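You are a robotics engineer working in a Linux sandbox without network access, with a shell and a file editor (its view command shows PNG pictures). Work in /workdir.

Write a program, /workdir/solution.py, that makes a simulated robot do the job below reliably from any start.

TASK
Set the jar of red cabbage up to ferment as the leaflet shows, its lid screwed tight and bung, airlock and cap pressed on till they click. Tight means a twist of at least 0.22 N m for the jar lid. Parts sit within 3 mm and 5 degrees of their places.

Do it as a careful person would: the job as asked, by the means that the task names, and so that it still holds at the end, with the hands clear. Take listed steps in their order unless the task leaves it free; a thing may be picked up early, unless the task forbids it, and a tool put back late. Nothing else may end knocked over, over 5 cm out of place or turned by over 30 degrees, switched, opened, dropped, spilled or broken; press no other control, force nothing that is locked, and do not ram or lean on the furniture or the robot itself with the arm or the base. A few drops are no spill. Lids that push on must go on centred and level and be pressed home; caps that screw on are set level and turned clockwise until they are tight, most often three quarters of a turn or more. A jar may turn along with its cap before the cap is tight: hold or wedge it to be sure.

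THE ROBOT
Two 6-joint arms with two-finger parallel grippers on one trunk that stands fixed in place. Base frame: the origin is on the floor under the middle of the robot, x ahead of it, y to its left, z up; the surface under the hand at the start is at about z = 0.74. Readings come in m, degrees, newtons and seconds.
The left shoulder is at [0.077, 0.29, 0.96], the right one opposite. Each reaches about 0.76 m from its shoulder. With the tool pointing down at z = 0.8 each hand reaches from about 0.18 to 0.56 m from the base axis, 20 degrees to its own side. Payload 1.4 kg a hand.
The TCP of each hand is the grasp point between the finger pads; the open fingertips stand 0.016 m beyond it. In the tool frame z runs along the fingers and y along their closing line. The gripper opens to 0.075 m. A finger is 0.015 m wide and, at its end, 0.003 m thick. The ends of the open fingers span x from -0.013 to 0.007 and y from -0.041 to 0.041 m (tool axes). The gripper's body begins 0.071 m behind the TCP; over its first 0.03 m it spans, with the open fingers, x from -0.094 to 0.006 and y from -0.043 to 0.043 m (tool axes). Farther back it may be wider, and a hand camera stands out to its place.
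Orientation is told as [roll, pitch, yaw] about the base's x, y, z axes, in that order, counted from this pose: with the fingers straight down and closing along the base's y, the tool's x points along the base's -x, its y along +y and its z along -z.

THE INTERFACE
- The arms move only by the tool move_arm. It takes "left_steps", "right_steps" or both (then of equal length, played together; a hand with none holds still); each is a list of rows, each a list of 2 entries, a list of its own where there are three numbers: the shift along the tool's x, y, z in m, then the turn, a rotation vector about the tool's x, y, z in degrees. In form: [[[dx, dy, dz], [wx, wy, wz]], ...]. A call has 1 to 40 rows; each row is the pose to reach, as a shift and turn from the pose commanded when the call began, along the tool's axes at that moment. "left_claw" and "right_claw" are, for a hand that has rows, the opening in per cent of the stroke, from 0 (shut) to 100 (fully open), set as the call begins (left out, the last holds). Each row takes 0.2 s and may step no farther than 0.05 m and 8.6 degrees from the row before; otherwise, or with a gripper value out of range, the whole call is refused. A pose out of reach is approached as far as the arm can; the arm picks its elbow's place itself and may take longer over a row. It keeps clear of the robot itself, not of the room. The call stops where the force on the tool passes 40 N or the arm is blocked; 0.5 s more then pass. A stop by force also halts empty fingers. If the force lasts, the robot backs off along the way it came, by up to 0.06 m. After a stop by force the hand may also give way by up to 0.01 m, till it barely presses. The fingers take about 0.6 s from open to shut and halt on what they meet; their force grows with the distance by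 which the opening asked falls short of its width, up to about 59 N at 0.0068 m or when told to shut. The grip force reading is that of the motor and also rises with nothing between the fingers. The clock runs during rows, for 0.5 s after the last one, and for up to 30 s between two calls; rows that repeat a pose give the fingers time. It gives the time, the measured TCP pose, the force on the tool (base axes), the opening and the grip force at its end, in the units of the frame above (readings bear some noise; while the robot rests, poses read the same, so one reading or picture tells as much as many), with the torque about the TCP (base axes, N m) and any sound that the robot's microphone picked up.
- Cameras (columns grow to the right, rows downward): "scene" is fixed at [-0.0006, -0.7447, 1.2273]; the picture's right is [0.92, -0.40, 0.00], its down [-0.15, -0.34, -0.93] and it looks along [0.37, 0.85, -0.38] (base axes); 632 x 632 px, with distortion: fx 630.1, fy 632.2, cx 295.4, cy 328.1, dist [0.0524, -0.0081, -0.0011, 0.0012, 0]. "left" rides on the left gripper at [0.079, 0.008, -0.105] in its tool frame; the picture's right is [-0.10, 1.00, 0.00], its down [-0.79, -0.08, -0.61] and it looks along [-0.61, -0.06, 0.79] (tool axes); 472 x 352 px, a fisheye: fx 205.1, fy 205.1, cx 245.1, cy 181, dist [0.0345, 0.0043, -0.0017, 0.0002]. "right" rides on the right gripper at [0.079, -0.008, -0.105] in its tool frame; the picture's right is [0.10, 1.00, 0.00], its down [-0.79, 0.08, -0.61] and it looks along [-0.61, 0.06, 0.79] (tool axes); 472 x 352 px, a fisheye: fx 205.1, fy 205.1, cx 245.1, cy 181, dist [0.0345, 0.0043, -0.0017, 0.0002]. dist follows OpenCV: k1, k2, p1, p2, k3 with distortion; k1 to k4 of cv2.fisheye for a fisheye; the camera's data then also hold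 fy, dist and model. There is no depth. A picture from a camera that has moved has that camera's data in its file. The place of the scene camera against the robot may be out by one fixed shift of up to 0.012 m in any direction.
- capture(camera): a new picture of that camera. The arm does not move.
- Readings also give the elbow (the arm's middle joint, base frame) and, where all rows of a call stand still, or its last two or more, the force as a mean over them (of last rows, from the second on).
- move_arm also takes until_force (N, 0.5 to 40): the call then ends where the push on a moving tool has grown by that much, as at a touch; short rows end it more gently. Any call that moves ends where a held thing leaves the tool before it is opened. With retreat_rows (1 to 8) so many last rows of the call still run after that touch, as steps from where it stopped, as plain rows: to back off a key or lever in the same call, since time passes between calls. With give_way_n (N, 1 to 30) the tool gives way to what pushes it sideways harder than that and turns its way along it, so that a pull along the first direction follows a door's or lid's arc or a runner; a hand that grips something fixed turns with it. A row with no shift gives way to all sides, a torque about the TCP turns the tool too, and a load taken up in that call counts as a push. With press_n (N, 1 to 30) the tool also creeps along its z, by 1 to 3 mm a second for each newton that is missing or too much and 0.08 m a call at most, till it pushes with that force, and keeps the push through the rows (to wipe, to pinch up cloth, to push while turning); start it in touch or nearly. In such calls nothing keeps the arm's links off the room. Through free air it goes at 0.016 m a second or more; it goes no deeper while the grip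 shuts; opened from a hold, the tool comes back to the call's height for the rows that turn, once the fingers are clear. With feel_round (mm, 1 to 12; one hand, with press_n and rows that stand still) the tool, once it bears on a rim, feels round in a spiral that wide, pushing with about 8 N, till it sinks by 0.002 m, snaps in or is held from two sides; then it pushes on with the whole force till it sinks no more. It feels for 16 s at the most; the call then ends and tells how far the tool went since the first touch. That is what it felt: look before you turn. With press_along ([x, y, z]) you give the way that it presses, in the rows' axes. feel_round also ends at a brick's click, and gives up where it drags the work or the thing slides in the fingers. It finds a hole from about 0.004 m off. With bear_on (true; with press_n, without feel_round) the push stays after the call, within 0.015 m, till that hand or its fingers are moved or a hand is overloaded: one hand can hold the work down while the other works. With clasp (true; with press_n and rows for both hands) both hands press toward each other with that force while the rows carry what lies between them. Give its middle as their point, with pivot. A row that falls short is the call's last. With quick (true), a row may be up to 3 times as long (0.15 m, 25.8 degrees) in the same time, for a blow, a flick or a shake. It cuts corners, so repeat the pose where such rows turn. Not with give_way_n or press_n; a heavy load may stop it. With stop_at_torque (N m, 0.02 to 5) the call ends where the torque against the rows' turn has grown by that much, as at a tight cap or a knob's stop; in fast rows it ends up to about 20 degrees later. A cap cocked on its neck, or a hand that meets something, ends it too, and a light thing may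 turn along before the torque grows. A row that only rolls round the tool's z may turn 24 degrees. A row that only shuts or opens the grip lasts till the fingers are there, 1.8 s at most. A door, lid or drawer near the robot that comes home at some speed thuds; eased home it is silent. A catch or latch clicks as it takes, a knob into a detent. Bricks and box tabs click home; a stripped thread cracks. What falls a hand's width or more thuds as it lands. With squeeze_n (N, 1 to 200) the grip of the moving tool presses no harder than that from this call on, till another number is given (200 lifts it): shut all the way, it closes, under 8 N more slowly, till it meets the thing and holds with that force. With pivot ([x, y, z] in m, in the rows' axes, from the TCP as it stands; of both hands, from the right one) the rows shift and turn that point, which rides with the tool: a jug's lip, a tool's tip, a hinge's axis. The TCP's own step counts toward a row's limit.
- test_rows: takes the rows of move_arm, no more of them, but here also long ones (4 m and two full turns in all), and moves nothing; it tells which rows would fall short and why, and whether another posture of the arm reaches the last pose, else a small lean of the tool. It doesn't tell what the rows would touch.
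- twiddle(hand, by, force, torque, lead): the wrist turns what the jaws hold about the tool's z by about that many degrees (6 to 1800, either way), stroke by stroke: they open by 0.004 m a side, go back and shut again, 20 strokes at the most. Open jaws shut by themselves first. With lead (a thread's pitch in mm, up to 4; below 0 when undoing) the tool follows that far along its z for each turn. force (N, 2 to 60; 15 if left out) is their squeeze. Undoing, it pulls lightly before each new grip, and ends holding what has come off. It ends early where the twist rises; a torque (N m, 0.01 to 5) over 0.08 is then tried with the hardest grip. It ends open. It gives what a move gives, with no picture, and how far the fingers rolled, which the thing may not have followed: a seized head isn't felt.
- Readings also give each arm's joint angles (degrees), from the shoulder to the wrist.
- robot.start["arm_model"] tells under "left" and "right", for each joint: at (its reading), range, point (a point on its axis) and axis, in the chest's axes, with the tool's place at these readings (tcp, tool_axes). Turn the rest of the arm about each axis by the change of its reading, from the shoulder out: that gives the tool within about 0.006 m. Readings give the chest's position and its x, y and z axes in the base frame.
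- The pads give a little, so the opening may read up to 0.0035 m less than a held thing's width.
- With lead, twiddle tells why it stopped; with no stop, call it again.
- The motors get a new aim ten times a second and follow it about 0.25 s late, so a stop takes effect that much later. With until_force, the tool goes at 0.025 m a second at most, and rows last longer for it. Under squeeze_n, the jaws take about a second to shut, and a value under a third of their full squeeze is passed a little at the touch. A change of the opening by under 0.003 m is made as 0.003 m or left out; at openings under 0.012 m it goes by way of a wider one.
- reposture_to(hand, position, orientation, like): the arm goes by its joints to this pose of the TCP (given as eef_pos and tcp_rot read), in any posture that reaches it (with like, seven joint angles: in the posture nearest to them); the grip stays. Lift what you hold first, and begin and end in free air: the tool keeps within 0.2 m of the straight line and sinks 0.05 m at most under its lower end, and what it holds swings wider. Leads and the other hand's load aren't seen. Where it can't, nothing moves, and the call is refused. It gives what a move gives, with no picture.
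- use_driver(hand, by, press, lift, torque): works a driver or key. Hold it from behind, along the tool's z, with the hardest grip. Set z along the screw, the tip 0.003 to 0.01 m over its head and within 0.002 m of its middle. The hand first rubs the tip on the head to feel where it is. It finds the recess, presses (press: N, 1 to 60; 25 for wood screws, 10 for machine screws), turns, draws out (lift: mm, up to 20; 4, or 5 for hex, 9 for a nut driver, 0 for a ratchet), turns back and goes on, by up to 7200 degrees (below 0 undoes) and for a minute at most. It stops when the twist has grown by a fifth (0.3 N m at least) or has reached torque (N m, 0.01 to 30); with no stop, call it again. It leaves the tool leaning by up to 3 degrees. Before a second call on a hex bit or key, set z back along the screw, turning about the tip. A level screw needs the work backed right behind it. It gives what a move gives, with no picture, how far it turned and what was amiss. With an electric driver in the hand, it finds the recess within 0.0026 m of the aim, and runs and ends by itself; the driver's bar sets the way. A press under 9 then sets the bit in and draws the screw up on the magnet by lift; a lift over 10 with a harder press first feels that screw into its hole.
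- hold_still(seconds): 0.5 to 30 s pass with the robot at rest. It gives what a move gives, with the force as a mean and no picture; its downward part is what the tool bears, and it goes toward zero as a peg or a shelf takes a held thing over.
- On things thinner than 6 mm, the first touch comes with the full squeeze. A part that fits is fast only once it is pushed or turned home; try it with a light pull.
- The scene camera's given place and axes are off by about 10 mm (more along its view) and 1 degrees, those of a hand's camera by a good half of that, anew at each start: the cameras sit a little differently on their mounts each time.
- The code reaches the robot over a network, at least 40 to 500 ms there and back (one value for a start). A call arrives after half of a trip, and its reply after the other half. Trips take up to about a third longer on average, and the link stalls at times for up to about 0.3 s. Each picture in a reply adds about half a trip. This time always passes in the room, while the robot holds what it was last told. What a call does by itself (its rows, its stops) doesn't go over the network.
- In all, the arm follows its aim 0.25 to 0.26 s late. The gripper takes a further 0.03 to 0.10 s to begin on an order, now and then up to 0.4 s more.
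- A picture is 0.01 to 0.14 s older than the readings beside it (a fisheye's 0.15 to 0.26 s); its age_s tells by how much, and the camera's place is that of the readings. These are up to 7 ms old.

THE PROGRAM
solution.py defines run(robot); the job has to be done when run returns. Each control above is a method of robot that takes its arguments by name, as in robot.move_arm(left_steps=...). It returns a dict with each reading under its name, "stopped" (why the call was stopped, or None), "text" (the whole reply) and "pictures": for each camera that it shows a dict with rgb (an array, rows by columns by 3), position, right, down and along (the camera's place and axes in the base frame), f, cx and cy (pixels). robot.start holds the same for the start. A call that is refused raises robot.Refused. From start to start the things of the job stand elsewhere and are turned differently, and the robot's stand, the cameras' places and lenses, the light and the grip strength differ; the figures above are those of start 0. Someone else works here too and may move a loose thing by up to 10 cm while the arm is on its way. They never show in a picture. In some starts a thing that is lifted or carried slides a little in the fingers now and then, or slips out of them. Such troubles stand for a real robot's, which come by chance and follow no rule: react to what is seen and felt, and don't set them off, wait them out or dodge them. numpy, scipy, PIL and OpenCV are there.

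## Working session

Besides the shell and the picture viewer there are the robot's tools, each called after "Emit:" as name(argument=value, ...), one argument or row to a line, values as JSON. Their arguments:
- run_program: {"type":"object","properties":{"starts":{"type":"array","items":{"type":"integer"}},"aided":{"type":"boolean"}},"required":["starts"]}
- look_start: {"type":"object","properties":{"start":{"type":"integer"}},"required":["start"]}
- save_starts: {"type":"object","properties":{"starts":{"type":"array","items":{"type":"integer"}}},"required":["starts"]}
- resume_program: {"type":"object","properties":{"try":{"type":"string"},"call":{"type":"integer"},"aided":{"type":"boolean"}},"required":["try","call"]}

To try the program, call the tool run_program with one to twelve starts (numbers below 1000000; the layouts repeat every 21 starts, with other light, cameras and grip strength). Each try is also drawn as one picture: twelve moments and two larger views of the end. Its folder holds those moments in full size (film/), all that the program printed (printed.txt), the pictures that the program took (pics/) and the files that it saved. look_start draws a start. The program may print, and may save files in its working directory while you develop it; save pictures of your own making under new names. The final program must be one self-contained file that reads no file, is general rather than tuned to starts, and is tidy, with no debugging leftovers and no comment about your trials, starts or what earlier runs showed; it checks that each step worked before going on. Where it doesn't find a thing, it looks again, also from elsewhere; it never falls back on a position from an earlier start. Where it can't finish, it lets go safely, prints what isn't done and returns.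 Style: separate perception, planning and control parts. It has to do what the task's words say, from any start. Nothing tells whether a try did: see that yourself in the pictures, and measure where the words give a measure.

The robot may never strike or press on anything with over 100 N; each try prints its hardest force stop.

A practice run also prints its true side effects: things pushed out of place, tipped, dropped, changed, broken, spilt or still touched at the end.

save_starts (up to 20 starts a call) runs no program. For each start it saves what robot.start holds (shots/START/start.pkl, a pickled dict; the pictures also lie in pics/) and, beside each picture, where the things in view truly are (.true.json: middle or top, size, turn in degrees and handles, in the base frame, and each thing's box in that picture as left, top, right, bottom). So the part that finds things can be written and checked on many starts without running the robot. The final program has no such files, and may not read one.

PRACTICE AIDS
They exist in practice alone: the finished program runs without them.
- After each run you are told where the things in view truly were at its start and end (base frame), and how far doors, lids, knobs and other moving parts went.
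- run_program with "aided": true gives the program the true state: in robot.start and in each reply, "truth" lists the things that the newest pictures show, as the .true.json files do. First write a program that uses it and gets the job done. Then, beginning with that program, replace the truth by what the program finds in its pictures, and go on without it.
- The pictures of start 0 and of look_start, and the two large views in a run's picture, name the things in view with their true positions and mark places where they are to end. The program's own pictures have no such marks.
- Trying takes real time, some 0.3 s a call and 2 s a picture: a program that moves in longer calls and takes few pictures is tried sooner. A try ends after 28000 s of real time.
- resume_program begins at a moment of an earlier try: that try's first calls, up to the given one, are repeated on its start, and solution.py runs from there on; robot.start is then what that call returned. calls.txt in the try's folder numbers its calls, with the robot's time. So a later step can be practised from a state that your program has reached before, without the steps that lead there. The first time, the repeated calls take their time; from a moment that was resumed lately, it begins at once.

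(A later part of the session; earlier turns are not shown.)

```bash
cd /workdir && ls runs/045_start1424; cat runs/045_start1424/trace.txt | cut -c1-220 | head -150
```

```text
calls.txt
end.pkl
events.pkl
film
film.png
log.pkl
looks.pkl
pics
printed.txt
solution.py
state_airlock.pkl
state_bung.pkl
state_cap.pkl
state_float.pkl
state_grid.pkl
state_lid.pkl
state_survey.pkl
state_weight1.pkl
state_weight2.pkl
trace.txt
-- scan
#1 t5 move r n21 d[  48.4 -472.4  -55.9]  -> p[ 224.9 -496.6 1061.2] F[ 0.3 -0.6  0.8] M[-0.02, 0.01, -0.02] w75.0 g0  
#2 t8 move l n13 d[ 85.9 -48.4 -24.6] {'left_claw': 100.0} -> p[ 240.2  171.9 1029. ] F[ 0.9 -0.6  0.7] M[-0.01, -0.01, -0.01] w75.0 g0  
#3 capture left
#4 t12 move l n9 d[-38.7  83.2 -10.3] {'left_claw': 100.0} -> p[ 333.1  172.  1040.6] F[-0.8  0.7 -1.1] M[-0.03, 0.01, -0.03] w75.0 g0  
#5 capture left
#6 t16 move l n11 d[-85.8 104.    5.4] {'left_claw': 100.0} -> p[ 453.   231.9 1050.7] F[-1.6  0.7 -1. ] M[0.0, 0.0, -0.01] w75.0 g0  
#7 capture left
#8 t20 move l n15 d[ 60.8 156.   -5.7] {'left_claw': 100.0} -> p[ 337.   348.5 1029.6] F[1.  0.1 0.9] M[-0.01, -0.01, -0.02] w75.0 g0  
#9 capture left
#10 t24 move l n12 d[104.   10.6 -14.8] {'left_claw': 100.0} -> p[ 251.2  408.1 1029.7] F[0.4 0.2 0.6] M[-0.01, -0.01, -0.02] w75.0 g0  
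#11 capture left
#12 t27 move l n8 d[-39.7 151.    3.2] {'left_claw': 100.0} -> p[ 209.1  563.1 1026.7] F[-1.2 -1.1 -0.8] M[0.03, -0.01, -0.01] w75.0 g0  
#13 capture left
#14 t31 move l n11 d[62.8 46.3  0.8] {'left_claw': 100.0} -> p[ 132.7  571.5 1020.8] F[0.1 0.4 0.3] M[-0.01, -0.02, 0.0] w75.0 g0  
#15 capture left
#16 t34 move l n8 d[ 63.  -98.1 -45.7]  -> p[ 222.8  496.9 1060.4] F[0.4 0.3 1.1] M[-0.02, -0.01, 0.0] w75.0 g0  
#17 t39 move r n20 d[236.8 219.1 -31.7] {'right_claw': 100.0} -> p[ 239.9 -175.2 1030.4] F[-0.2 -0.3 -0.2] M[0.02, 0.0, 0.03] w75.0 g0  
#18 capture right
#19 t43 move r n9 d[-39.9 -82.8  -9.7] {'right_claw': 100.0} -> p[ 331.  -172.5 1037.3] F[0.6 0.1 0.1] M[-0.02, -0.01, -0.02] w75.0 g0  
#20 capture right
#21 t46 move r n11 d[ -87.1 -104.2    3.9] {'right_claw': 100.0} -> p[ 452.8 -230.2 1048.6] F[-1.9 -0.6 -0.9] M[0.02, 0.02, 0.03] w75.0 g0  
#22 capture right
#23 t51 move r n16 d[  59.4 -156.9   -6.5] {'right_claw': 100.0} -> p[ 338.8 -348.4 1032.1] F[1.2 0.1 0.4] M[-0.04, -0.01, -0.03] w75.0 g0  
#24 capture right
#25 t55 move r n12 d[105.  -10.2 -13.5] {'right_claw': 100.0} -> p[ 248.7 -410.7 1031.4] F[ 1.1 -0.5  0.7] M[0.01, -0.01, -0.02] w75.0 g0  
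#26 capture right
#27 t58 move r n8 d[ -39.8 -149.4    4. ] {'right_claw': 100.0} -> p[ 206.  -559.2 1030. ] F[-1.1  1.  -1.1] M[0.01, -0.01, 0.01] w75.0 g0  
#28 capture right
#29 t62 move r n11 d[ 60.6 -47.4   2.8] {'right_claw': 100.0} -> p[ 134.7 -569.3 1019.3] F[ 0.3 -0.8  0.5] M[0.02, -0.01, -0.01] w75.0 g0  
#30 capture right
#31 t66 move r n9 d[ 62.   97.1 -46.1]  -> p[ 223.3 -496.7 1060. ] F[ 0.2  0.3 -0.1] M[-0.01, 0.02, -0.03] w75.0 g0  
lost set()
== checkpoint survey 31
===== grid
-- tug grid
#32 t78 move l n26 d[-117.7 -605.4  265.8] {'left_claw': 0.0} -> p[806.5 247.6 835.1] F[-1.2 -0.3  0.1] M[-0.01, 0.03, -0.01] w0.0 g46  
#33 capture left
   seen l.grid:183/216 l.lid:116/119
#34 t80 move l n5 d[-3.7 24.6  6. ]  -> p[799.8 250.3 810.3] F[ 0.2 -0.1  0.6] M[-0.01, 0.04, -0.02] w0.0 g46  
#35 capture left
   seen l.grid:153/212 l.lid:38/94
#36 t83 move l n4 d[-0.3 14.3  7.8]  -> p[800.9 251.  793.8] F[-1.2 -0.2  0.6] M[-0.03, -0.01, 0.02] w0.0 g46  
#37 t89 move l n26 d[-53.2  54.1 -68.6]  -> p[718.3 292.5 786.9] F[ 2.7 -0.4  1.4] M[0.0, -0.03, 0.03] w0.0 g47  
#38 t90 move l n2 d[0. 0. 0.] {'left_claw': 0.0} -> p[718.3 292.5 786.8] F[ 1.6 -0.7  2.2] M[-0.03, -0.06, -0.01] w0.0 g46  
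#39 t92 move l n5 d[  1.1 -55.  -19.3]  -> p[718.4 292.9 828.3] F[ 1.9 -0.2 -1.1] M[0.0, -0.01, 0.0] w0.0 g46  
#40 capture left
   seen l.grid:197/215 l.w1:55/55 l.lid:123/127
-- grasp grid left
#41 t98 move l n21 d[ 2.   7.6 -1. ] {'left_claw': 36.0} -> p[716.4 289.8 821.8] F[-0.1  0.1  0.3] M[-0.01, 0.03, 0.03] w27.0 g0  
#42 capture left
   seen l.grid:196/211 l.w1:112/116 l.lid:183/194
#43 t101 move l n5 d[21.5 -0.3 17.5]  -> p[715.3 289.8 796.1] F[-0.5 -0.   0.8] M[0.01, 0.0, 0.0] w27.0 g0  
#44 capture left
   seen l.grid:156/219 l.w1:129/132 l.lid:132/202
#45 t104 move l n4 d[13.3  0.3 10.5]  -> p[714.2 289.3 776.8] F[ 0.6 -0.1  0.3] M[-0.01, 0.01, -0.01] w27.0 g0  
#46 t106 move l n3 d[0. 0. 0.] {'squeeze_n': 25, 'left_claw': 0.0} -> p[714.  289.8 775.8] F[ 0.8  0.  -0.1] M[0.01, -0.01, 0.0] w11.0 g25  
#47 t108 move l n6 d[-32.   -0.2 -28.7]  -> p[712.8 290.6 817.3] F[ 2.  -0.2 -1. ] M[0.0, 0.0, 0.01] w11.0 g25  
#48 capture left
   slid [-0.8  0.  -0.6] 0.0
   seen l.grid:142/166 l.w1:113/129 l.lid:187/195
   held grid true[256.  97.  64.] tilt0 est[256.3  98.5  64.9] tilt0.5 err[0.3 1.5 0.9] inhand [-1.8 -0.1  6. ] sd [0.5 0.2 1.4]
-- bring grid
#49 t114 move l n19 d[  95.1  -77.2 -351.7]  -> p[386.8 214.6 978.5] F[ 0.6  0.  -0.2] M[0.0, 0.02, -0.02] w11.0 g24  
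#50 capture left
   seen l.cab:118/149 l.jar:7/42 l.grid:75/166 l.w1:29/33 l.w2:21/27 l.lid:96/96 l.cap:19/24 l.airlock:85/88
   held grid true[-70.  20. 227.] tilt1 est[-69.8  21.  229.8] tilt0.8 err[0.2 1.  2.8] inhand [-1.9 -0.   6.4] sd [0.4 0.2 1.2]
#51 t117 move l n7 d[-20.7  -1.6  77.2]  -> p[453.4 193.2 944.1] F[-1.3  0.1 -0.7] M[0.02, 0.0, 0.04] w11.0 g24  
#52 t123 move r n26 d[313.5 463.8  34.2] {'right_claw': 100.0} -> p[388.1  25.1 948.1] F[-0.8 -0.6  0.2] M[-0.02, 0.03, 0.01] w75.0 g0  
#53 capture left
#54 capture right
   seen l.cab:109/117 l.grid:74/165 l.w1:39/42 l.w2:34/35 l.lid:108/108 l.airlock:105/109 r.cab:137/143 r.jar:47/87 r.grid:158/185 r.w1:59/59 r.w2:65/65 r.lid:53/54 r.cap:68/68 r.airlock:92/92
   held grid true[ -3.  -2. 193.] tilt0 est[ -2.3  -2.3 194.5] tilt0.6 err[ 0.7 -0.3  1.5] inhand [-2.2 -0.   7.1] sd [0.3 0.1 0.7]
-- enter grid
#55 t126 move l n4 d[12.6  2.4 11.4]  -> p[455.5 195.8 928.3] F[ 0.3 -0.2  0.1] M[-0.02, 0.04, 0.03] w11.0 g24  
#56 capture left
#57 capture right
   seen l.cab:121/129 l.grid:74/165 l.w1:23/30 l.w2:9/23 l.lid:111/111 l.airlock:103/107 r.cab:143/147 r.jar:47/87 r.grid:128/182 r.w1:58/59 r.w2:65/65 r.lid:52/54 r.cap:68/68 r.airlock:92/92
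   held grid true[ -1.   0. 177.] tilt1 est[ -0.1   0.2 178.1] tilt0.3 err[0.9 0.2 1.1] inhand [-2.3 -0.   7.3] sd [0.3 0.1 0.6]
#58 t130 move l n8 d[12.3  0.1 10.4]  -> p[454.7 195.1 913.3] F[-0.   0.2  0.7] M[-0.01, 0.03, -0.01] w11.0 g25  
#59 capture left
#60 capture right
   seen l.cab:116/144 l.grid:89/166 l.lid:114/114 l.airlock:110/111 r.cab:146/153 r.jar:46/87 r.grid:107/180 r.w1:56/59 r.w2:65/65 r.lid:51/53 r.cap:68/68 r.airlock:92/92
   held grid true[ -2.   0. 162.] tilt1 est[ -0.5   0.3 163.7] tilt0.1 err[1.5 0.3 1.7] inhand [-2.3 -0.1  7.4] sd [0.3 0.1 0.5]
#61 t135 move l n9 d[28.7 -0.1 25. ]  -> p[454.2 194.7 874.4] F[0.2 0.2 0.8] M[0.01, -0.02, -0.03] w11.0 g25  
#62 t136 move l n3 d[-0.4  0.2  0.4]  -> p[454.1 194.7 874.3] F[-0.4 -0.3  0.6] M[0.01, 0.01, 0.03] w11.0 g24  
#63 t138 move l n3 d[-0.3  0.2  0.3]  -> p[454.6 194.5 873.9] F[-2.2  0.4  1.4] M[0.02, 0.06, 0.0] w11.0 g25  
#64 t139 move l n3 d[-0.3  0.2 -0. ]  -> p[455.1 195.3 874.1] F[-1.3  0.6 -0.2] M[0.01, 0.02, 0.02] w11.0 g25  
#65 t141 move l n3 d[-0.1 -0.2 -0.1]  -> p[455.1 195.3 874.1] F[-1.2 -0.  -0.1] M[0.01, -0.01, -0.01] w11.0 g25  
#66 t142 move l n3 d[-0.1 -0.2 -0.1]  -> p[455.2 195.3 874.1] F[-0.8  0.1  0.1] M[0.03, 0.01, 0.0] w11.0 g25  
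#67 t144 move l n3 d[-0.1 -0.2 -0.1]  -> p[456.7 195.7 874.7] F[-0.2 -0.3 -0.2] M[0.01, 0.0, 0.03] w11.0 g24  
#68 t146 move l n3 d[ 0.6 -0.6 -0.4]  -> p[455.8 195.6 874.1] F[ 0.4 -0.3  0.1] M[0.05, 0.04, 0.03] w11.0 g25  
#69 capture left
#70 capture right
   seen l.cab:52/154 l.jar:22/45 l.grid:102/166 l.lid:114/119 l.airlock:115/117 r.cab:111/150 r.jar:48/86 r.grid:118/192 r.w1:32/59 r.w2:65/65 r.lid:51/52 r.cap:68/68 r.airlock:89/91
   held grid true[ -1.   0. 123.] tilt0 est[  0.1   0.8 123.9] tilt0.3 err[1.1 0.8 0.9] inhand [-2.3 -0.1  7.4] sd [0.2 0.1 0.5]
#71 t149 move l n3 d[-0.9 -0.3  0.2]  -> p[455.5 194.3 874. ] F[0.4 0.1 1.2] M[0.03, 0.12, -0.01] w11.0 g25  
#72 t150 move l n3 d[-0.5  0.3 -0.1]  -> p[456.7 194.7 875. ] F[-0.2  0.2 -0.4] M[0.01, 0.03, -0.01] w11.0 g25  
#73 t152 move l n3 d[ 0.3 -0.  -0.2]  -> p[456.6 193.7 875.6] F[-0.8  0.7 -0.2] M[0.0, 0.02, -0.01] w11.0 g25  
#74 t153 move l n3 d[ 0.5  0.5 -0. ]  -> p[456.  194.7 874.6] F[ 0.5 -0.2 -0.5] M[0.01, 0.02, 0.02] w11.0 g25  
#75 capture left
#76 capture right
   seen l.cab:62/146 l.jar:21/43 l.grid:96/166 l.lid:115/119 l.airlock:113/117 r.cab:103/144 r.jar:48/87 r.grid:116/192 r.w1:59/59 r.w2:65/65 r.lid:51/52 r.cap:68/68 r.airlock:92/92
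   held grid true[ -1.   0. 124.] tilt0 est[  0.5   0.6 124.6] tilt0.3 err[1.5 0.6 0.6] inhand [-2.3 -0.1  7.4] sd [0.2 0.1 0.5]
#77 t156 move l n3 d[ 0.1 -0.8  0. ]  -> p[456.  194.7 874.6] F[ 0.4 -0.2 -0.2] M[0.0, -0.02, -0.01] w11.0 g25  
#78 t158 move l n3 d[-0.  -0.4 -0. ]  -> p[454.7 193.9 874.2] F[0.6 0.2 0. ] M[0.0, 0.02, 0.04] w11.0 g25  
#79 t159 move l n3 d[-0.5  0.2  0.3]  -> p[455.8 194.4 875.2] F[-0.7  0.2 -0.1] M[0.0, 0.03, 0.01] w11.0 g25  
#80 capture left
#81 capture right
   seen l.cab:61/144 l.jar:20/44 l.grid:91/167 l.lid:114/119 l.airlock:114/117 r.cab:97/139 r.jar:48/87 r.grid:107/192 r.w1:59/59 r.w2:65/65 r.lid:51/52 r.cap:68/68 r.airlock:92/92
   held grid true[ -1.   0. 124.] tilt1 est[  0.4   0.2 125. ] tilt0.2 err[1.4 0.2 1. ] inhand [-2.2 -0.1  7.4] sd [0.2 0.1 0.4]
#82 t162 move l n2 d[0. 0. 0.] {'left_claw': 22.67} -> p[456.1 194.3 875.1] F[ 0.7 -0.2  0. ] M[-0.01, 0.01, 0.01] w17.2 g0  
#83 t165 move l n7 d[-38.1  -0.5 -32.2]  -> p[457.  192.7 925. ] F[-0.3 -0.  -0.8] M[-0.02, -0.01, 0.01] w17.2 g0  
#84 capture left
#85 capture right
   seen l.cab:78/122 l.grid:173/212 l.w1:19/27 l.w2:0/18 l.lid:111/111 l.airlock:108/111 r.cab:106/145 r.jar:47/87 r.grid:152/216 r.w1:31/59 r.w2:65/65 r.lid:51/52 r.cap:68/68 r.airlock:91/91
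   check grid true[  0.   0. 123.] tilt0 est[ -0.2  -0.  124. ] tilt0.6 err[-0.2 -0.   1. ] [('grid', np.int64(212), np.int64(173)), ('grid', np.int64(216), np.int64(152))]
===== grid true[  0.   0. 123.] tilt0 est[  0.    0.  122.9] tilt0.0 err[ 0.   0.  -0.1]
== checkpoint grid 85
===== weight 1
-- grasp weight 1 left
#86 t173 move r n26 d[ 393.3   -0.1 -397.1]  -> p[ 227.1 -494.9 1060.2] F[-0.3  0.1 -0.6] M[0.02, -0.01, -0.04] w75.0 g0  
#87 t177 move l n18 d[-26.7  48.4 231.5] {'left_claw': 93.33} -> p[656.5 188.9 798.9] F[-2.6  0.2  0.1] M[0.0, 0.0, 0.02] w70.1 g0  
#88 capture left
   seen l.w1:165/173 l.w2:136/136 l.airlock:78/85
#89 t180 move l n5 d[19.7  0.7 20. ]  -> p[656.2 187.9 768.3] F[0.1 0.3 0.9] M[-0.02, 0.0, -0.02] w70.1 g0  
#90 capture left
   seen l.w1:133/177 l.w2:109/137 l.airlock:77/82
#91 t182 move l n4 d[ 8.7 -0.5  8.6]  -> p[654.8 187.4 757. ] F[-0.7  0.1  0.7] M[0.03, -0.03, -0.01] w70.1 g0  
#92 t185 move l n3 d[0. 0. 0.] {'squeeze_n': 30, 'left_claw': 0.0} -> p[654.9 188.  756.1] F[-1.1  0.1  0.2] M[-0.03, -0.06, -0.01] w52.3 g28  
#93 t187 move l n6 d[-25.5  -0.7 -26.6]  -> p[653.7 188.9 789.1] F[-0.4  0.1 -1.5] M[-0.01, -0.01, 0.0] w52.3 g28  
#94 capture left
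   slid [-0.8  0.  -0.6] 0.0
   seen l.w1:82/136 l.w2:136/137 l.airlock:87/91
   held weight 1 true[195.  -7.  40.] tilt1 est[195.9  -6.3  41.2] tilt0.6 err[0.9 0.7 1.2] inhand [-0.2 -0.1  7.3] sd [1.2 0.2 1.9]
-- bring weight 1
#95 t192 move l n17 d[  42.4 -155.2 -270.6]  -> p[389.1 215.3 959.8] F[ 0.4  0.  -0.7] M[0.02, -0.01, 0.01] w52.3 g28  
#96 capture left
   seen l.cab:87/180 l.jar:42/80 l.grid:179/228 l.w1:85/132 l.w2:19/25 l.lid:94/95 l.cap:47/47 l.airlock:86/90
   held weight 1 true[-69.  21. 213.] tilt1 est[-68.9  21.8 214.7] tilt1.0 err[0.1 0.8 1.7] inhand [-0.2 -0.1  7. ] sd [1.1 0.2 1.7]
#97 t195 move l n7 d[-26.   -1.6  76.9]  -> p[459.2 193.9 920.7] F[-1.3  0.2 -1.2] M[0.07, 0.01, 0.0] w52.3 g28  
#98 t202 move r n26 d[313.9 464.   37.8] {'right_claw': 100.0} -> p[394.8  25.6 942.9] F[-1.6 -1.3 -0.2] M[0.03, 0.02, -0.03] w75.0 g0  
#99 capture left
#100 capture right
   seen l.cab:76/139 l.jar:0/21 l.grid:174/211 l.w1:82/139 l.w2:29/30 l.lid:109/109 l.airlock:107/109 r.cab:100/140 r.jar:48/87 r.grid:169/222 r.w1:42/66 r.w2:69/69 r.lid:51/52 r.cap:70/70 r.airlock:93/95
   held weight 1 true[  1.   0. 174.] tilt2 est[  1.4  -0.2 175.2] tilt0.9 err[ 0.4 -0.2  1.2] inhand [-0.1 -0.1  7. ] sd [0.4 0.1 0.6]
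-- enter weight 1
#101 t205 move l n4 d[12.3  0.5 12.1]  -> p[457.3 193.4 905.2] F[0.2 0.4 0.2] M[0.0, 0.01, -0.01] w52.3 g28  
#102 t206 move l n3 d[0.4 0.5 0.5]  -> p[457.8 193.3 904.6] F[ 0.7 -0.1 -0.3] M[-0.04, 0.04, -0.02] w52.3 g28  
#103 t208 move l n3 d[0.4 0.5 0.1]  -> p[456.4 193.8 902. ] F[ 1.3 -0.2 -0.5] M[0.01, 0.06, -0.02] w52.3 g28  
```

```bash
cd /workdir && sed -n '150,420p' runs/045_start1424/trace.txt | grep -v "seen\|capture" | cut -c1-200
```

```text
#103 t208 move l n3 d[0.4 0.5 0.1]  -> p[456.4 193.8 902. ] F[ 1.3 -0.2 -0.5] M[0.01, 0.06, -0.02] w52.3 g28  
#104 t209 move l n3 d[-1.   0.4 -0.3]  -> p[458.5 194.2 904.6] F[-0.3 -0.3 -0.3] M[0.01, 0.05, 0.02] w52.3 g28  
#105 t211 move l n3 d[ 0.6 -0.  -0. ]  -> p[457.  194.3 902.6] F[-0.1  0.1 -0.4] M[0.0, -0.02, 0.01] w52.3 g28  
#106 t212 move l n3 d[-0.6  0.1 -0.3]  -> p[458.  193.6 904.2] F[-0.7  0.1 -1.2] M[0.0, 0.01, -0.02] w52.3 g28  
#107 t214 move l n3 d[ 0.3  0.3 -0.1]  -> p[457.8 193.5 903.9] F[ 0.1 -0.2 -0.1] M[0.02, 0.01, 0.01] w52.3 g28  
   held weight 1 true[  0.  -1. 157.] tilt1 est[  0.5  -0.9 158.3] tilt0.3 err[0.5 0.1 1.3] inhand [-0.2 -0.2  7.2] sd [0.3 0.1 0.5]
#110 t217 move l n3 d[ 0.4  0.4 -0.5]  -> p[456.2 194.3 902. ] F[ 1.3 -0.5 -0.5] M[0.0, -0.02, 0.02] w52.3 g29  
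#111 t219 move l n3 d[-1.   0.2 -0.4]  -> p[457.1 194.4 903.8] F[-0.1 -0.2 -1.9] M[0.01, 0.01, -0.04] w52.3 g28  
   held weight 1 true[ -1.  -1. 157.] tilt1 est[ -0.3  -0.6 158.3] tilt0.3 err[0.7 0.4 1.3] inhand [-0.2 -0.2  7.3] sd [0.3 0.1 0.4]
#114 t222 move l n3 d[-0.   0.7 -0. ]  -> p[457.4 195.  904.7] F[ 1.2 -0.6 -0.8] M[0.0, 0.02, 0.05] w52.3 g28  
   held weight 1 true[ -1.   0. 158.] tilt1 est[ -0.5  -0.  159.3] tilt0.1 err[ 0.5 -0.   1.3] inhand [-0.1 -0.2  7.1] sd [0.3 0.1 0.4]
#117 t226 move l n8 d[11.   0.4 12.3]  -> p[458.6 195.9 889.3] F[-0.6 -0.2 -0.1] M[0.06, 0.02, 0.01] w52.2 g28  
   held weight 1 true[  0.   1. 143.] tilt1 est[  1.1   0.5 144.2] tilt0.6 err[ 1.1 -0.5  1.2] inhand [-0.3 -0.2  7.1] sd [0.3 0.1 0.4]
#120 t229 move l n4 d[ 4.4 -0.1  4.3]  -> p[457.8 196.2 881.8] F[-0.2  0.5 -0.4] M[0.04, 0.01, 0.01] w52.2 g28  
#121 t231 move l n3 d[-0.4 -0.5 -0. ]  -> p[458.2 194.8 882.4] F[-1.1  0.5 -0.8] M[-0.01, -0.03, 0.0] w52.2 g28  
#122 t232 move l n3 d[ 0.1  0.2 -0.1]  -> p[458.2 194.8 882.4] F[-1.1  0.  -0.7] M[0.0, 0.0, -0.01] w52.2 g28  
#123 t234 move l n3 d[ 0.1  0.2 -0.1]  -> p[458.4 195.6 882.5] F[-0.2 -0.6 -0.4] M[0.0, 0.03, -0.01] w52.2 g28  
#124 t236 move l n3 d[ 0.2 -0.2 -0.1]  -> p[457.6 195.7 882.5] F[ 0.3 -0.3 -1. ] M[-0.02, 0.01, 0.01] w52.2 g28  
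#125 t237 move l n3 d[-0.1 -0.2  0.2]  -> p[457.6 195.6 882.6] F[-0.2  0.  -1.1] M[0.01, -0.02, 0.0] w52.2 g28  
#126 t239 move l n3 d[-0.1 -0.1  0.2]  -> p[457.8 194.8 882.7] F[-0.4  0.1 -1.5] M[0.02, 0.0, -0.02] w52.2 g28  
#127 t240 move l n3 d[0.1 0.3 0.1]  -> p[457.8 195.6 882.4] F[-0.3 -0.1 -0.5] M[0.0, -0.04, 0.04] w52.2 g28  
   held weight 1 true[ -1.   0. 136.] tilt1 est[  0.2   0.6 137.2] tilt0.3 err[1.2 0.6 1.2] inhand [-0.1 -0.2  7.1] sd [0.3 0.1 0.4]
#130 t243 move l n3 d[-0.2 -0.5  0.2]  -> p[457.2 194.6 882.4] F[-0.1  0.6 -0.3] M[0.0, 0.04, 0.02] w52.2 g28  
#131 t245 move l n3 d[-0.3  0.2  0.2]  -> p[457.2 194.6 882.4] F[-0.3  0.  -0.7] M[0.02, 0.0, 0.02] w52.2 g28  
#132 t246 move l n3 d[-0.3  0.2  0.2]  -> p[458.7 195.  882.6] F[-1.3  0.2 -1. ] M[0.0, -0.01, 0.01] w52.2 g28  
#133 t248 move l n3 d[ 0.3 -0.2 -0.1]  -> p[458.7 195.  882.6] F[-0.7  0.1 -0.4] M[-0.01, 0.0, -0.04] w52.2 g28  
#134 t249 move l n3 d[ 0.3 -0.2 -0.1]  -> p[458.8 195.  882.6] F[-1.   0.8 -0.6] M[0.0, 0.0, 0.04] w52.2 g28  
#135 t251 move l n3 d[ 0.3 -0.2 -0.2]  -> p[458.8 195.  882.6] F[-0.6  0.1 -0.6] M[-0.01, -0.01, 0.02] w52.2 g28  
#136 t252 move l n3 d[ 0.3 -0.2 -0.2]  -> p[457.9 194.3 882.1] F[-0.6  0.1 -0.6] M[-0.01, -0.01, 0.02] w52.2 g28  
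   held weight 1 true[  0.   1. 135.] tilt1 est[  1.    0.5 136.6] tilt0.0 err[ 1.  -0.5  1.6] inhand [-0.1 -0.2  7.1] sd [0.3 0.1 0.4]
#139 t256 move l n3 d[ 0.  -1.  -0.6]  -> p[457.3 193.5 882.3] F[ 1.2  0.  -0.9] M[-0.02, 0.03, -0.03] w52.2 g27  
   held weight 1 true[ -1.   0. 135.] tilt1 est[  0.1  -0.3 136.8] tilt0.2 err[ 1.1 -0.3  1.8] inhand [-0.2 -0.2  7.2] sd [0.3 0.1 0.4]
#142 t259 move l n2 d[0. 0. 0.] {'left_claw': 80.0} -> p[457.9 193.3 882.3] F[-0.3 -0.2  0. ] M[0.04, 0.04, -0.02] w60.2 g0  
#143 t261 move l n6 d[-27.5  -0.7 -28.6]  -> p[458.1 193.  923.2] F[-0.3 -0.1 -0.8] M[0.02, -0.02, 0.01] w60.2 g0  
   check weight 1 true[ -2.   0. 112.] tilt0 est[ -1.2   0.5 112.6] tilt1.2 err[0.8 0.5 0.6] [('weight', np.int64(126), np.int64(120)), ('weight', np.int64(52), np.int64(35))]
===== weight 1 true[ -2.   0. 112.] tilt0 est[ -0.6   0.6 111.9] tilt0.0 err[ 1.4  0.6 -0.1]
== checkpoint weight1 145
===== weight 2
-- grasp weight 2 left
#146 t268 move r n26 d[ 391.6    5.4 -402.6]  -> p[ 224.2 -495.  1057.6] F[ 0.2 -0.5  0.1] M[0.04, -0.02, -0.03] w75.0 g0  
#147 t273 move l n19 d[-51.1 -46.2 222.3] {'left_claw': 93.33} -> p[630.3  98.6 801. ] F[-1.8  1.4  0.2] M[0.0, 0.0, -0.01] w70.2 g0  
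#149 t276 move l n5 d[17.4 -0.1 23. ]  -> p[628.4  99.3 770.5] F[-0.3  0.1  0.4] M[0.03, 0.0, -0.01] w70.2 g0  
#151 t279 move l n4 d[ 7.5 -0.4  9.7]  -> p[628.1  99.1 759.1] F[ 0.7 -0.4  0.4] M[0.01, 0.04, 0.02] w70.2 g0  
#152 t281 move l n3 d[0. 0. 0.] {'squeeze_n': 30, 'left_claw': 0.0} -> p[628.4  99.  758.6] F[ 1.2 -0.6  1.7] M[0.08, 0.08, -0.02] w51.8 g27  
#153 t283 move l n6 d[-21.5   0.2 -30.9]  -> p[627.5 100.2 790. ] F[ 0.   0.2 -1.5] M[0.05, -0.03, 0.01] w51.8 g28  
   slid [-0.8  0.  -0.6] 1.999999999999997
   held weight 2 true[167. -93.  39.] tilt1 est[167.3 -92.7  40.6] tilt1.2 err[0.3 0.3 1.6] inhand [ 2.5 -0.1  6.7] sd [1.2 0.2 2.1]
-- bring weight 2
#155 t288 move l n18 d[  81.2  153.8 -258.5]  -> p[391.4 209.7 959.9] F[ 0.2 -0.3 -0.7] M[-0.03, -0.01, 0.04] w51.8 g27  
   held weight 2 true[-69.  16. 210.] tilt0 est[-69.4  16.8 213.2] tilt0.2 err[-0.4  0.8  3.2] inhand [ 2.7 -0.1  6.3] sd [1.1 0.2 1.8]
#157 t291 move l n6 d[-36.9   0.8  71.8]  -> p[460.9 193.6 922.6] F[-1.5  0.3 -1.1] M[0.02, 0.0, 0.01] w51.8 g28  
#158 t298 move r n26 d[312.7 465.6  37.7] {'right_claw': 100.0} -> p[390.2  26.8 941.8] F[-1.4 -0.5  0.1] M[-0.03, 0.02, 0.02] w75.0 g0  
   held weight 2 true[  0.  -1. 173.] tilt0 est[  0.5  -0.7 175. ] tilt0.4 err[0.5 0.3 2. ] inhand [ 2.5 -0.1  6.9] sd [0.4 0.1 0.6]
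-- enter weight 2
#161 t301 move l n4 d[10.4  1.6 13.2]  -> p[458.6 196.1 906.9] F[-0.2  0.   0. ] M[0.02, 0.02, 0.03] w51.8 g27  
#162 t302 move l n3 d[-0.3 -0.3  0.8]  -> p[458.7 195.2 905.8] F[ 0.1 -0.3 -0.5] M[0.01, 0.02, 0.04] w51.8 g28  
#163 t304 move l n3 d[-0.5  0.2  0.2]  -> p[458.6 195.2 905.7] F[ 0.5 -0.1 -0.7] M[-0.01, -0.01, 0.03] w51.8 g28  
#164 t305 move l n3 d[-0.5  0.2  0.2]  -> p[459.4 195.3 906.3] F[-1.   0.5 -1.1] M[-0.01, -0.03, -0.03] w51.8 g27  
#165 t307 move l n3 d[-0.   0.   0.3]  -> p[459.4 195.3 906.3] F[-1.1  0.2 -1.4] M[-0.02, 0.03, -0.02] w51.8 g28  
#166 t308 move l n3 d[-0.   0.   0.3]  -> p[459.9 195.2 905.9] F[ 0.3 -0.1 -0.4] M[0.0, -0.01, -0.03] w51.7 g28  
   held weight 2 true[  0.   2. 157.] tilt0 est[  0.3   1.9 158.2] tilt0.2 err[ 0.3 -0.1  1.2] inhand [ 2.5 -0.1  7. ] sd [0.3 0.1 0.4]
#169 t312 move l n3 d[ 0.1 -1.3 -0.4]  -> p[459.8 193.6 905.7] F[-1.   0.3 -1.1] M[-0.01, 0.08, 0.0] w51.7 g27  
#170 t313 move l n3 d[ 0.2  0.1 -0.4]  -> p[459.8 193.5 905.9] F[ 0.2  0.2 -1.1] M[0.0, 0.03, -0.01] w51.7 g27  
#171 t315 move l n3 d[ 0.2  0.2 -0.3]  -> p[460.6 194.1 906.3] F[-0.6  0.6 -1.4] M[-0.01, -0.03, -0.03] w51.7 g27  
#172 t316 move l n3 d[ 0.6 -0.2 -0.3]  -> p[459.  194.5 905.7] F[ 0.6 -0.1 -0.9] M[-0.02, 0.01, 0.0] w51.7 g28  
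#173 t318 move l n3 d[-0.2 -0.2 -0.1]  -> p[458.3 193.6 905.2] F[ 0.9  0.1 -0.6] M[-0.01, 0.03, 0.0] w51.7 g27  
#174 t319 move l n3 d[-0.6  0.3 -0.2]  -> p[458.6 194.3 905.3] F[ 1.  -0.1 -0.9] M[0.02, -0.02, 0.02] w51.7 g27  
#175 t321 move l n3 d[-0.5 -0.1 -0.2]  -> p[459.6 194.2 905.8] F[-1.1  0.1 -1. ] M[0.01, -0.01, -0.02] w51.7 g27  
   held weight 2 true[ -1.   0. 157.] tilt0 est[ -0.3   0.6 158.1] tilt0.2 err[0.7 0.6 1.1] inhand [ 2.4 -0.1  7.1] sd [0.3 0.1 0.4]
#178 t325 move l n8 d[ 8.9  0.3 13. ]  -> p[459.2 194.2 891.3] F[ 0.4 -0.1 -0.5] M[0.0, 0.01, -0.02] w51.7 g27  
   held weight 2 true[ -1.   0. 142.] tilt0 est[ -0.8   0.9 143.5] tilt0.1 err[0.2 0.9 1.5] inhand [ 2.6 -0.1  7.1] sd [0.3 0.1 0.4]
#181 t328 move l n5 d[ 7.  -0.  11.5]  -> p[460.3 194.2 878.2] F[-0.1 -0.3 -0. ] M[0.0, 0.0, -0.01] w51.7 g27  
#182 t330 move l n3 d[-0.6 -0.9  0.9]  -> p[460.3 193.  877. ] F[-1.4  0.6 -0.4] M[0.01, 0.01, 0.0] w51.7 g27  
#183 t332 move l n3 d[-0.3  0.   0. ]  -> p[461.  193.8 877.7] F[-1.5  0.5 -1. ] M[0.03, -0.01, -0.02] w51.7 g27  
#184 t333 move l n3 d[ 0.1 -0.5  0.2]  -> p[460.8 193.7 877.6] F[ 0.6 -0.5 -0.3] M[0.0, 0.01, 0.02] w51.7 g27  
#185 t335 move l n3 d[ 0.  -0.4  0.2]  -> p[460.6 192.6 877.2] F[-1.5  0.6 -0.8] M[-0.04, -0.01, 0.0] w51.7 g28  
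#186 t336 move l n3 d[-0.1  0.2 -0. ]  -> p[460.6 192.6 877.2] F[-1.2  0.1 -0.6] M[0.01, 0.03, -0.07] w51.7 g27  
#187 t338 move l n3 d[-0.1  0.2 -0. ]  -> p[460.7 193.8 876.9] F[-0.4 -0.1  0.6] M[-0.04, 0.07, -0.01] w51.7 g28  
#188 t339 move l n3 d[-0.2 -0.4 -0.1]  -> p[460.9 192.9 877.1] F[-0.   0.3 -0.6] M[0.02, 0.03, -0.02] w51.7 g28  
   held weight 2 true[  1.   0. 128.] tilt0 est[  1.1  -0.1 128.8] tilt0.2 err[ 0.1 -0.1  0.8] inhand [ 2.6 -0.2  7. ] sd [0.3 0.1 0.4]
#191 t342 move l n2 d[0. 0. 0.] {'left_claw': 80.0} -> p[462.3 192.6 878.6] F[-1.4  0.3 -0.1] M[0.02, -0.02, 0.01] w59.8 g0  
#192 t344 move l n6 d[-24.5  -0.3 -33.3]  -> p[463.7 190.8 918.8] F[-0.1  0.7 -0.8] M[0.0, -0.01, 0.01] w59.8 g0  
   check weight 2 true[  1.   0. 128.] tilt0 est[  0.9   0.4 128.4] tilt2.2 err[-0.1  0.4  0.4] [('weight', np.int64(96), np.int64(96)), ('weight', np.int64(47), np.int64(9))]
===== weight 2 true[  1.   0. 128.] tilt0 est[ -0.4   0.2 127.9] tilt0.0 err[-1.4  0.2 -0.1]
== checkpoint weight2 194
===== lid
-- grasp lid left
#195 t352 move r n26 d[ 390.8    1.2 -403.7]  -> p[ 226.7 -496.3 1061. ] F[ 0.7 -0.4  0.4] M[0.01, -0.01, -0.04] w75.0 g0  
#196 t357 move l n18 d[-122.6  291.5  210.4] {'left_claw': 82.67} -> p[749.6 417.9 811.6] F[-1.2 -0.2  0.2] M[-0.01, -0.01, 0.0] w62.6 g0  
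#198 t359 move l n5 d[22.8  2.5 14.1]  -> p[747.2 418.9 786.2] F[ 0.6 -0.1  0.6] M[0.0, -0.02, -0.02] w62.6 g0  
#200 t362 move l n4 d[11.6  0.6  7.6]  -> p[746.8 417.7 772.6] F[-0.2 -0.1  0.7] M[0.0, 0.02, 0.01] w62.6 g0  
#201 t363 move l n3 d[0.6 1.  0.3]  -> p[747.8 419.8 771.7] F[-1.6 -0.2  0.6] M[-0.02, -0.01, -0.03] w62.6 g0  
#202 t365 move l n3 d[ 0.6  0.  -0.5]  -> p[746.3 419.7 769.3] F[ 2.5  0.9 -0.7] M[-0.01, -0.02, -0.04] w62.6 g0  
#203 t367 move l n3 d[0. 0. 0.] {'squeeze_n': 40, 'left_claw': 0.0} -> p[747.7 420.2 772.1] F[1.2 0.2 0.3] M[-0.02, 0.18, 0.01] w43.8 g34  
#204 t369 move l n6 d[-34.   -0.  -22.6]  -> p[746.5 421.7 808.4] F[ 0.4  0.1 -0.8] M[-0.02, -0.05, 0.0] w43.8 g34  
   held lid true[288. 227.  52.] tilt0 est[287.7 231.3  53.3] tilt0.5 err[-0.3  4.3  1.3] inhand [ 1.7 -0.   7.7] sd [0.4 0.2 1. ]
-- bring lid
#206 t375 move l n21 d[  87.7 -142.7 -415. ]  -> p[390.  211.2 978.7] F[ 0.9 -0.3 -0.3] M[-0.02, -0.01, -0.04] w43.8 g34  
   held lid true[-69.  17. 224.] tilt0 est[-67.7  18.  226.7] tilt0.7 err[1.3 1.  2.7] inhand [ 1.5 -0.   8.1] sd [0.3 0.1 0.8]
#208 t378 move l n7 d[-9.6  0.  79.2]  -> p[457.4 193.7 938.5] F[-1.2  0.1 -0.7] M[0.03, 0.0, 0.01] w43.8 g34  
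#209 t384 move r n26 d[312.8 464.3  35.1] {'right_claw': 100.0} -> p[389.5  27.1 945.2] F[-0.7 -0.3  0.1] M[0.02, 0.0, 0.0] w75.0 g0  
   held lid true[ -2.  -1. 185.] tilt0 est[ -0.6  -0.6 186.8] tilt0.4 err[1.4 0.4 1.8] inhand [1.6 0.  8. ] sd [0.3 0.1 0.6]
-- enter lid
#212 t388 move l n4 d[13.4  1.2  9.9]  -> p[456.  193.4 922.7] F[ 0.6 -0.2  0.2] M[-0.02, 0.02, 0.02] w43.8 g34  
#213 t389 move l n3 d[-0.5  0.7  0.5]  -> p[457.2 195.  921.8] F[-1.1  0.2 -0.5] M[-0.01, -0.03, 0.01] w43.8 g34  
#214 t391 move l n3 d[-0.6 -0.2 -0. ]  -> p[458.5 193.7 923.7] F[-1.   0.3 -0.9] M[0.01, -0.01, 0.04] w43.8 g34  
#215 t392 move l n3 d[ 0.6  0.3 -0.1]  -> p[458.5 193.9 923.7] F[ 0.  -0.2 -0.3] M[0.03, -0.05, 0.01] w43.8 g34  
#216 t394 move l n3 d[ 0.6  0.2 -0.1]  -> p[457.5 193.4 923.5] F[ 1.1 -0.2 -0.8] M[-0.01, 0.02, 0.02] w43.8 g34  
#217 t395 move l n3 d[0.3 0.5 0.2]  -> p[457.6 194.3 923.3] F[ 0.1 -0.  -0.2] M[-0.03, -0.03, 0.05] w43.8 g34  
#218 t397 move l n3 d[0.2 0.1 0.2]  -> p[457.2 194.2 922.4] F[ 0.9 -0.1 -0.5] M[-0.03, -0.02, 0.01] w43.8 g34  
   held lid true[ -2.   1. 169.] tilt0 est[ -1.5   0.8 170.6] tilt0.2 err[ 0.5 -0.2  1.6] inhand [1.7 0.  7.9] sd [0.2 0.1 0.5]
#221 t400 move l n3 d[-0.8 -0.5  0.8]  -> p[458.2 194.8 922.6] F[-1.6  0.4 -0.7] M[-0.03, 0.04, 0.0] w43.8 g34  
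#222 t402 move l n3 d[-0.2 -0.6  0.2]  -> p[458.2 194.8 922.6] F[-0.9  0.1 -0.7] M[0.01, -0.02, 0.04] w43.8 g34  
#223 t403 move l n3 d[-0.2 -0.6  0.2]  -> p[458.9 193.4 922.5] F[-0.7  0.1 -0.5] M[-0.02, -0.01, -0.01] w43.8 g34  
#224 t405 move l n3 d[ 0.1  0.  -0.3]  -> p[458.9 193.4 922.5] F[-0.4  0.1 -0.5] M[-0.01, 0.02, 0.01] w43.8 g34  
#225 t406 move l n3 d[ 0.1  0.  -0.3]  -> p[458.1 193.5 922.4] F[ 1.5 -0.2 -0.4] M[-0.01, -0.01, -0.03] w43.8 g34  
   held lid true[ -1.   0. 169.] tilt0 est[ -0.4   0.4 170.4] tilt0.3 err[0.6 0.4 1.4] inhand [1.8 0.  7.9] sd [0.2 0.1 0.5]
#228 t410 move l n5 d[ 7.4 -0.1  5.3]  -> p[459.3 194.2 917.1] F[-5.4  0.6  7.2] M[0.25, 0.02, 0.03] w43.8 g34  
   held lid true[  1.   0. 164.] tilt1 est[  1.2   0.8 165.7] tilt0.8 err[0.2 0.8 1.7] inhand [2.3 0.1 8.1] sd [0.2 0.1 0.4]
#231 t412 move l n3 d[-6.6  0.4 -4.2]  -> p[459.1 195.6 920.5] F[-0.2 -0.7 -1.9] M[0.0, -0.05, -0.03] w43.8 g34  
#232 t414 move l n3 d[ 1.1 -1.8 -2.2]  -> p[456.7 194.  921. ] F[ 1.4  0.  -0.8] M[-0.02, 0.01, -0.02] w43.8 g34  
   held lid true[ -1.   1. 167.] tilt1 est[ -1.2   1.4 168.8] tilt0.6 err[-0.2  0.4  1.8] inhand [2.4 0.1 8.2] sd [0.3 0.1 0.6]
#235 t417 move l n3 d[-1.1 -0.9 -0.9]  -> p[456.9 194.  922.4] F[ 1.  -0.3 -0.3] M[0.0, 0.0, 0.02] w43.8 g33  
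#236 t419 move l n3 d[-0.2 -0.6 -0.3]  -> p[456.8 193.2 923.7] F[-0.1  0.1 -1. ] M[0.01, 0.0, -0.03] w43.7 g34  
#237 t420 move l n3 d[ 0.4 -0.2 -0. ]  -> p[456.4 192.4 923.5] F[ 0.8 -0.1 -0.8] M[0.01, 0.01, 0.02] w43.7 g34  
#238 t422 move l n3 d[0.3 0.3 0. ]  -> p[455.4 192.8 923.6] F[-0.1  0.  -0.2] M[0.0, 0.0, 0.01] w43.7 g34  
#239 t423 move l n3 d[0.  0.2 0.5]  -> p[455.4 192.8 923.7] F[-0.4  0.2 -0.9] M[-0.01, -0.02, -0.02] w43.7 g34  
#240 t425 move l n3 d[0.1 0.2 0.5]  -> p[455.8 192.7 923. ] F[-0.2  0.2 -0.2] M[0.01, 0.02, -0.01] w43.7 g34  
#241 t426 move l n3 d[-0.1  0.2  0.1]  -> p[455.9 192.9 923.1] F[-1.3 -0.1 -0.7] M[-0.01, -0.01, -0.01] w43.7 g34  
   held lid true[ -2.  -1. 169.] tilt1 est[ -2.1  -0.8 170.9] tilt0.4 err[-0.1  0.2  1.9] inhand [2.3 0.1 8.3] sd [0.2 0.1 0.5]
#244 t429 move l n3 d[-0.   1.1  0. ]  -> p[456.2 193.1 923.3] F[-1.1  0.1 -0.6] M[-0.04, 0.0, -0.01] w43.7 g34  
#245 t431 move l n3 d[0.1 0.5 0.1]  -> p[456.3 194.  922.1] F[-0.5 -0.1 -0.2] M[-0.02, 0.0, 0.01] w43.7 g34  
   held lid true[ -2.   0. 168.] tilt1 est[ -1.5   0.6 170. ] tilt0.2 err[0.5 0.6 2. ] inhand [2.3 0.1 8.3] sd [0.2 0.1 0.5]
#248 t434 move l n5 d[ 7.6 -0.1  5. ]  -> p[457.4 193.5 916.7] F[-2.4  1.1  5. ] M[0.04, 0.2, -0.04] w43.7 g33  
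   held lid true[  0.   0. 163.] tilt0 est[  0.2   0.5 164.7] tilt0.4 err[0.2 0.5 1.7] inhand [2.3 0.1 8.5] sd [0.2 0.1 0.4]
#251 t438 move l n2 d[0. 0. 0.] {'left_claw': 69.33} -> p[457.4 193.5 917. ] F[-0.3  0.1  0. ] M[0.0, 0.0, -0.03] w51.7 g0  
#252 t440 move l n6 d[-35.2   0.1 -22.6]  -> p[459.1 193.2 955.6] F[ 0.2 -0.1 -1. ] M[0.0, 0.01, 0.02] w51.7 g0  
-- screw_lid
#253 t447 move r n26 d[ 392.5    2.7 -400.3]  -> p[ 226.  -495.8 1059.3] F[ 0.4 -0.4 -0.8] M[0.01, -0.04, -0.01] w75.0 g0  
#254 t451 move l n18 d[3.7 0.7 5.8] {'left_claw': 82.67} -> p[462.2 192.3 952.4] F[-2.2  0.6 -0.7] M[-0.02, -0.04, 0.0] w61.7 g0  
#256 t454 move l n4 d[ 5.1  2.1 21.1]  -> p[459.8 192.6 929.9] F[ 1.9 -0.7  0.6] M[0.0, 0.01, -0.03] w61.7 g0  
#258 t456 move l n3 d[1.5 0.3 7.3]  -> p[458.7 194.1 922. ] F[ 2.3 -0.7  0.4] M[0.03, -0.02, 0.0] w61.7 g0  
#259 t458 move l n3 d[0. 0. 0.] {'squeeze_n': 40, 'left_claw': 0.0} -> p[459.  193.4 922.9] F[-0.1 -0.   0. ] M[-0.03, -0.08, 0.01] w43.8 g34  
#260 t460 move l n6 d[0.9 0.1 2. ]  -> p[458.5 193.  922.2] F[ 1.6 -0.9  5.7] M[0.31, 0.24, 0.05] w43.8 g35  
#261 t462 move l n6 d[ 0.4 -0.2  0.1]  -> p[458.4 192.1 921.8] F[-2.4  0.5  2.7] M[0.04, -0.13, 0.07] w43.8 g35  
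#262 t464 move l n6 d[ 0.4 -0.2  0.1]  -> p[458.1 191.8 921.7] F[ 2.4 -0.3  5.2] M[0.05, 0.16, 0.03] w43.8 g35  
#263 t467 move l n6 d[ 0.4 -0.2  0.1]  -> p[458.1 191.7 921.5] F[1.4 0.1 4.5] M[-0.09, -0.05, 0.05] w43.8 g35  
#264 t469 move l n6 d[ 0.4 -0.2  0.1]  -> p[457.8 191.8 921.3] F[ 2.9 -0.7  6.9] M[-0.1, 0.18, 0.08] w43.8 g34  
#265 t471 move l n6 d[ 0.4 -0.2  0.2]  -> p[457.7 191.6 921.2] F[0.8 1.8 3.5] M[-0.42, 0.26, 0.04] w43.8 g35  
#266 t473 move l n6 d[ 0.4 -0.2  0.2]  -> p[457.4 191.5 920.8] F[1.8 1.4 5.4] M[-0.33, 0.41, 0.01] w43.8 g35  
#267 t475 move l n6 d[ 0.4 -0.2  0.2]  -> p[457.3 191.9 920.8] F[ 3.9 -0.5  5.8] M[-0.03, 0.58, 0.03] w43.8 g35  
#268 t477 move l n6 d[ 0.1 -0.1  0.1]  -> p[457.5 191.9 920.4] F[1.6 0.2 4.5] M[-0.09, 0.28, 0.08] w43.8 g34  
#269 t479 move l n3 d[-0.2  0.7 -2.1]  -> p[457.2 191.5 921.1] F[2.9 1.  1.5] M[-0.23, 0.4, 0.03] w43.8 g35  
#270 t480 move l n2 d[0. 0. 0.] {'left_claw': 82.67} -> p[455.5 191.7 919.8] F[ 1.9 -0.1  0.3] M[-0.01, 0.0, -0.04] w61.8 g0  
#271 t482 move l n3 d[-2.2 -1.1 -6.7]  -> p[454.9 191.8 926.4] F[-0.3 -0.1 -0.4] M[0.02, 0.0, 0.0] w61.8 g0  
#272 t488 move l n24 d[ 0.2  3.6 -2. ]  -> p[458.7 192.3 928.8] F[ 0.5 -0.2 -0. ] M[-0.01, 0.01, -0.02] w61.8 g0  
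#274 t490 move l n3 d[0.6 0.2 8.2]  -> p[457.5 193.4 923.4] F[0.5 0.3 0.1] M[0.0, 0.03, -0.01] w61.8 g0  
#275 t491 move l n3 d[-0.3 -0.6  1.4]  -> p[458.5 193.6 921.2] F[-0.2 -0.2  0.6] M[0.01, 0.0, 0.0] w61.8 g0  
#276 t494 move l n3 d[0. 0. 0.] {'squeeze_n': 40, 'left_claw': 0.0} -> p[459.1 193.5 919.8] F[-0.4 -0.2 -0.1] M[0.02, -0.01, -0.03] w44.3 g35  
#277 t496 move l n6 d[0.5 0.3 2.5]  -> p[458.6 192.7 919.2] F[-1.4 -0.1  2.4] M[-0.32, -0.31, 0.03] w44.2 g35  
#278 t498 move l n6 d[ 0.4 -0.2  0.1]  -> p[458.5 192.2 918.9] F[-1.2 -0.1  1.5] M[-0.08, -0.06, 0.06] w44.2 g34  
#279 t500 move l n6 d[ 0.4 -0.2  0.1]  -> p[458.5 191.5 918.8] F[ 2.  -0.2  5.2] M[-0.04, 0.04, 0.02] w44.2 g34  
#280 t502 move l n6 d[ 0.4 -0.2  0.1]  -> p[458.3 191.6 918.6] F[ 1.9 -0.6  5.2] M[0.03, 0.11, 0.0] w44.2 g34  
#281 t504 move l n6 d[ 0.4 -0.2  0.1]  -> p[458.1 191.3 918.5] F[1.8 0.8 4.7] M[-0.28, 0.13, 0.04] w44.2 g34  
#282 t506 move l n6 d[ 0.4 -0.2  0.2]  -> p[458.3 191.9 918.1] F[ 0.4 -0.5  4.6] M[0.0, -0.07, 0.04] w44.2 g33  
#283 t508 move l n6 d[ 0.4 -0.2  0.2]  -> p[458.  191.5 917.8] F[-0.2  0.5  4. ] M[-0.21, 0.1, 0.08] w44.2 g34  
#284 t511 move l n6 d[ 0.4 -0.2  0.2]  -> p[457.6 192.  918. ] F[2.3 0.2 4.5] M[-0.19, 0.45, 0.02] w44.2 g34  
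#285 t513 move l n6 d[ 0.1 -0.1  0.1]  -> p[457.6 192.  917.8] F[ 2.8 -0.1  5.5] M[-0.15, 0.33, 0.06] w44.2 g33  
#286 t514 move l n3 d[-0.2  0.7 -2.1]  -> p[457.5 192.  918.3] F[ 2.6 -0.4  2.7] M[-0.1, 0.54, 0.06] w44.2 g34  
#287 t516 move l n2 d[0. 0. 0.] {'left_claw': 82.67} -> p[457.7 191.9 918.3] F[0.3 0.2 0. ] M[0.0, 0.0, -0.02] w62.2 g0  
#288 t518 move l n3 d[-2.8  0.8 -6.9]  -> p[458.5 191.5 923.8] F[-0.1 -0.3 -0.2] M[-0.02, -0.03, -0.01] w62.2 g0  
#289 t524 move l n24 d[ 1.   1.1 -2.5]  -> p[458.8 192.9 926.7] F[-0.4 -0.1 -0.1] M[-0.04, -0.02, -0.01] w62.2 g0  
#291 t526 move l n3 d[ 1.3 -0.   7.5]  -> p[457.5 193.1 919.2] F[ 1.7 -0.6  0.3] M[0.0, -0.02, 0.0] w62.2 g0  
#292 t527 move l n3 d[-0.5 -0.4 -0. ]  -> p[458.5 193.1 920.4] F[-1.9  0.6 -0. ] M[0.0, -0.01, 0.0] w62.2 g0  
#293 t529 move l n3 d[0. 0. 0.] {'squeeze_n': 40, 'left_claw': 0.0} -> p[458.9 193.2 919.5] F[ 0.1 -0.4  0.1] M[0.0, 0.0, 0.01] w44.6 g35  
#294 t532 move l n6 d[0.5 0.5 2.7]  -> p[458.4 192.3 918.7] F[ 1.9 -1.2  7. ] M[0.09, 0.13, 0.05] w44.5 g35  
#295 t534 move l n6 d[ 0.4 -0.2  0.1]  -> p[458.4 192.5 918.7] F[ 2.6 -1.2  5.4] M[0.14, 0.14, 0.03] w44.5 g35  
#296 t536 move l n6 d[ 0.4 -0.2  0.1]  -> p[458.3 192.3 918.5] F[ 0.7 -1.1  5. ] M[0.06, 0.11, 0.03] w44.5 g35  
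#297 t538 move l n6 d[ 0.4 -0.2  0.1]  -> p[458.1 191.8 918.2] F[-1.9  0.7  3. ] M[-0.18, -0.06, 0.05] w44.5 g34  
#298 t540 move l n6 d[ 0.4 -0.2  0.1]  -> p[458.  192.1 918. ] F[-0.8 -0.2  3.1] M[-0.06, -0.05, 0.05] w44.5 g35  
#299 t542 move l n6 d[ 0.4 -0.2  0.2]  -> p[457.8 192.  917.9] F[3.3 0.1 5.5] M[-0.23, 0.17, 0.02] w44.4 g34  
```

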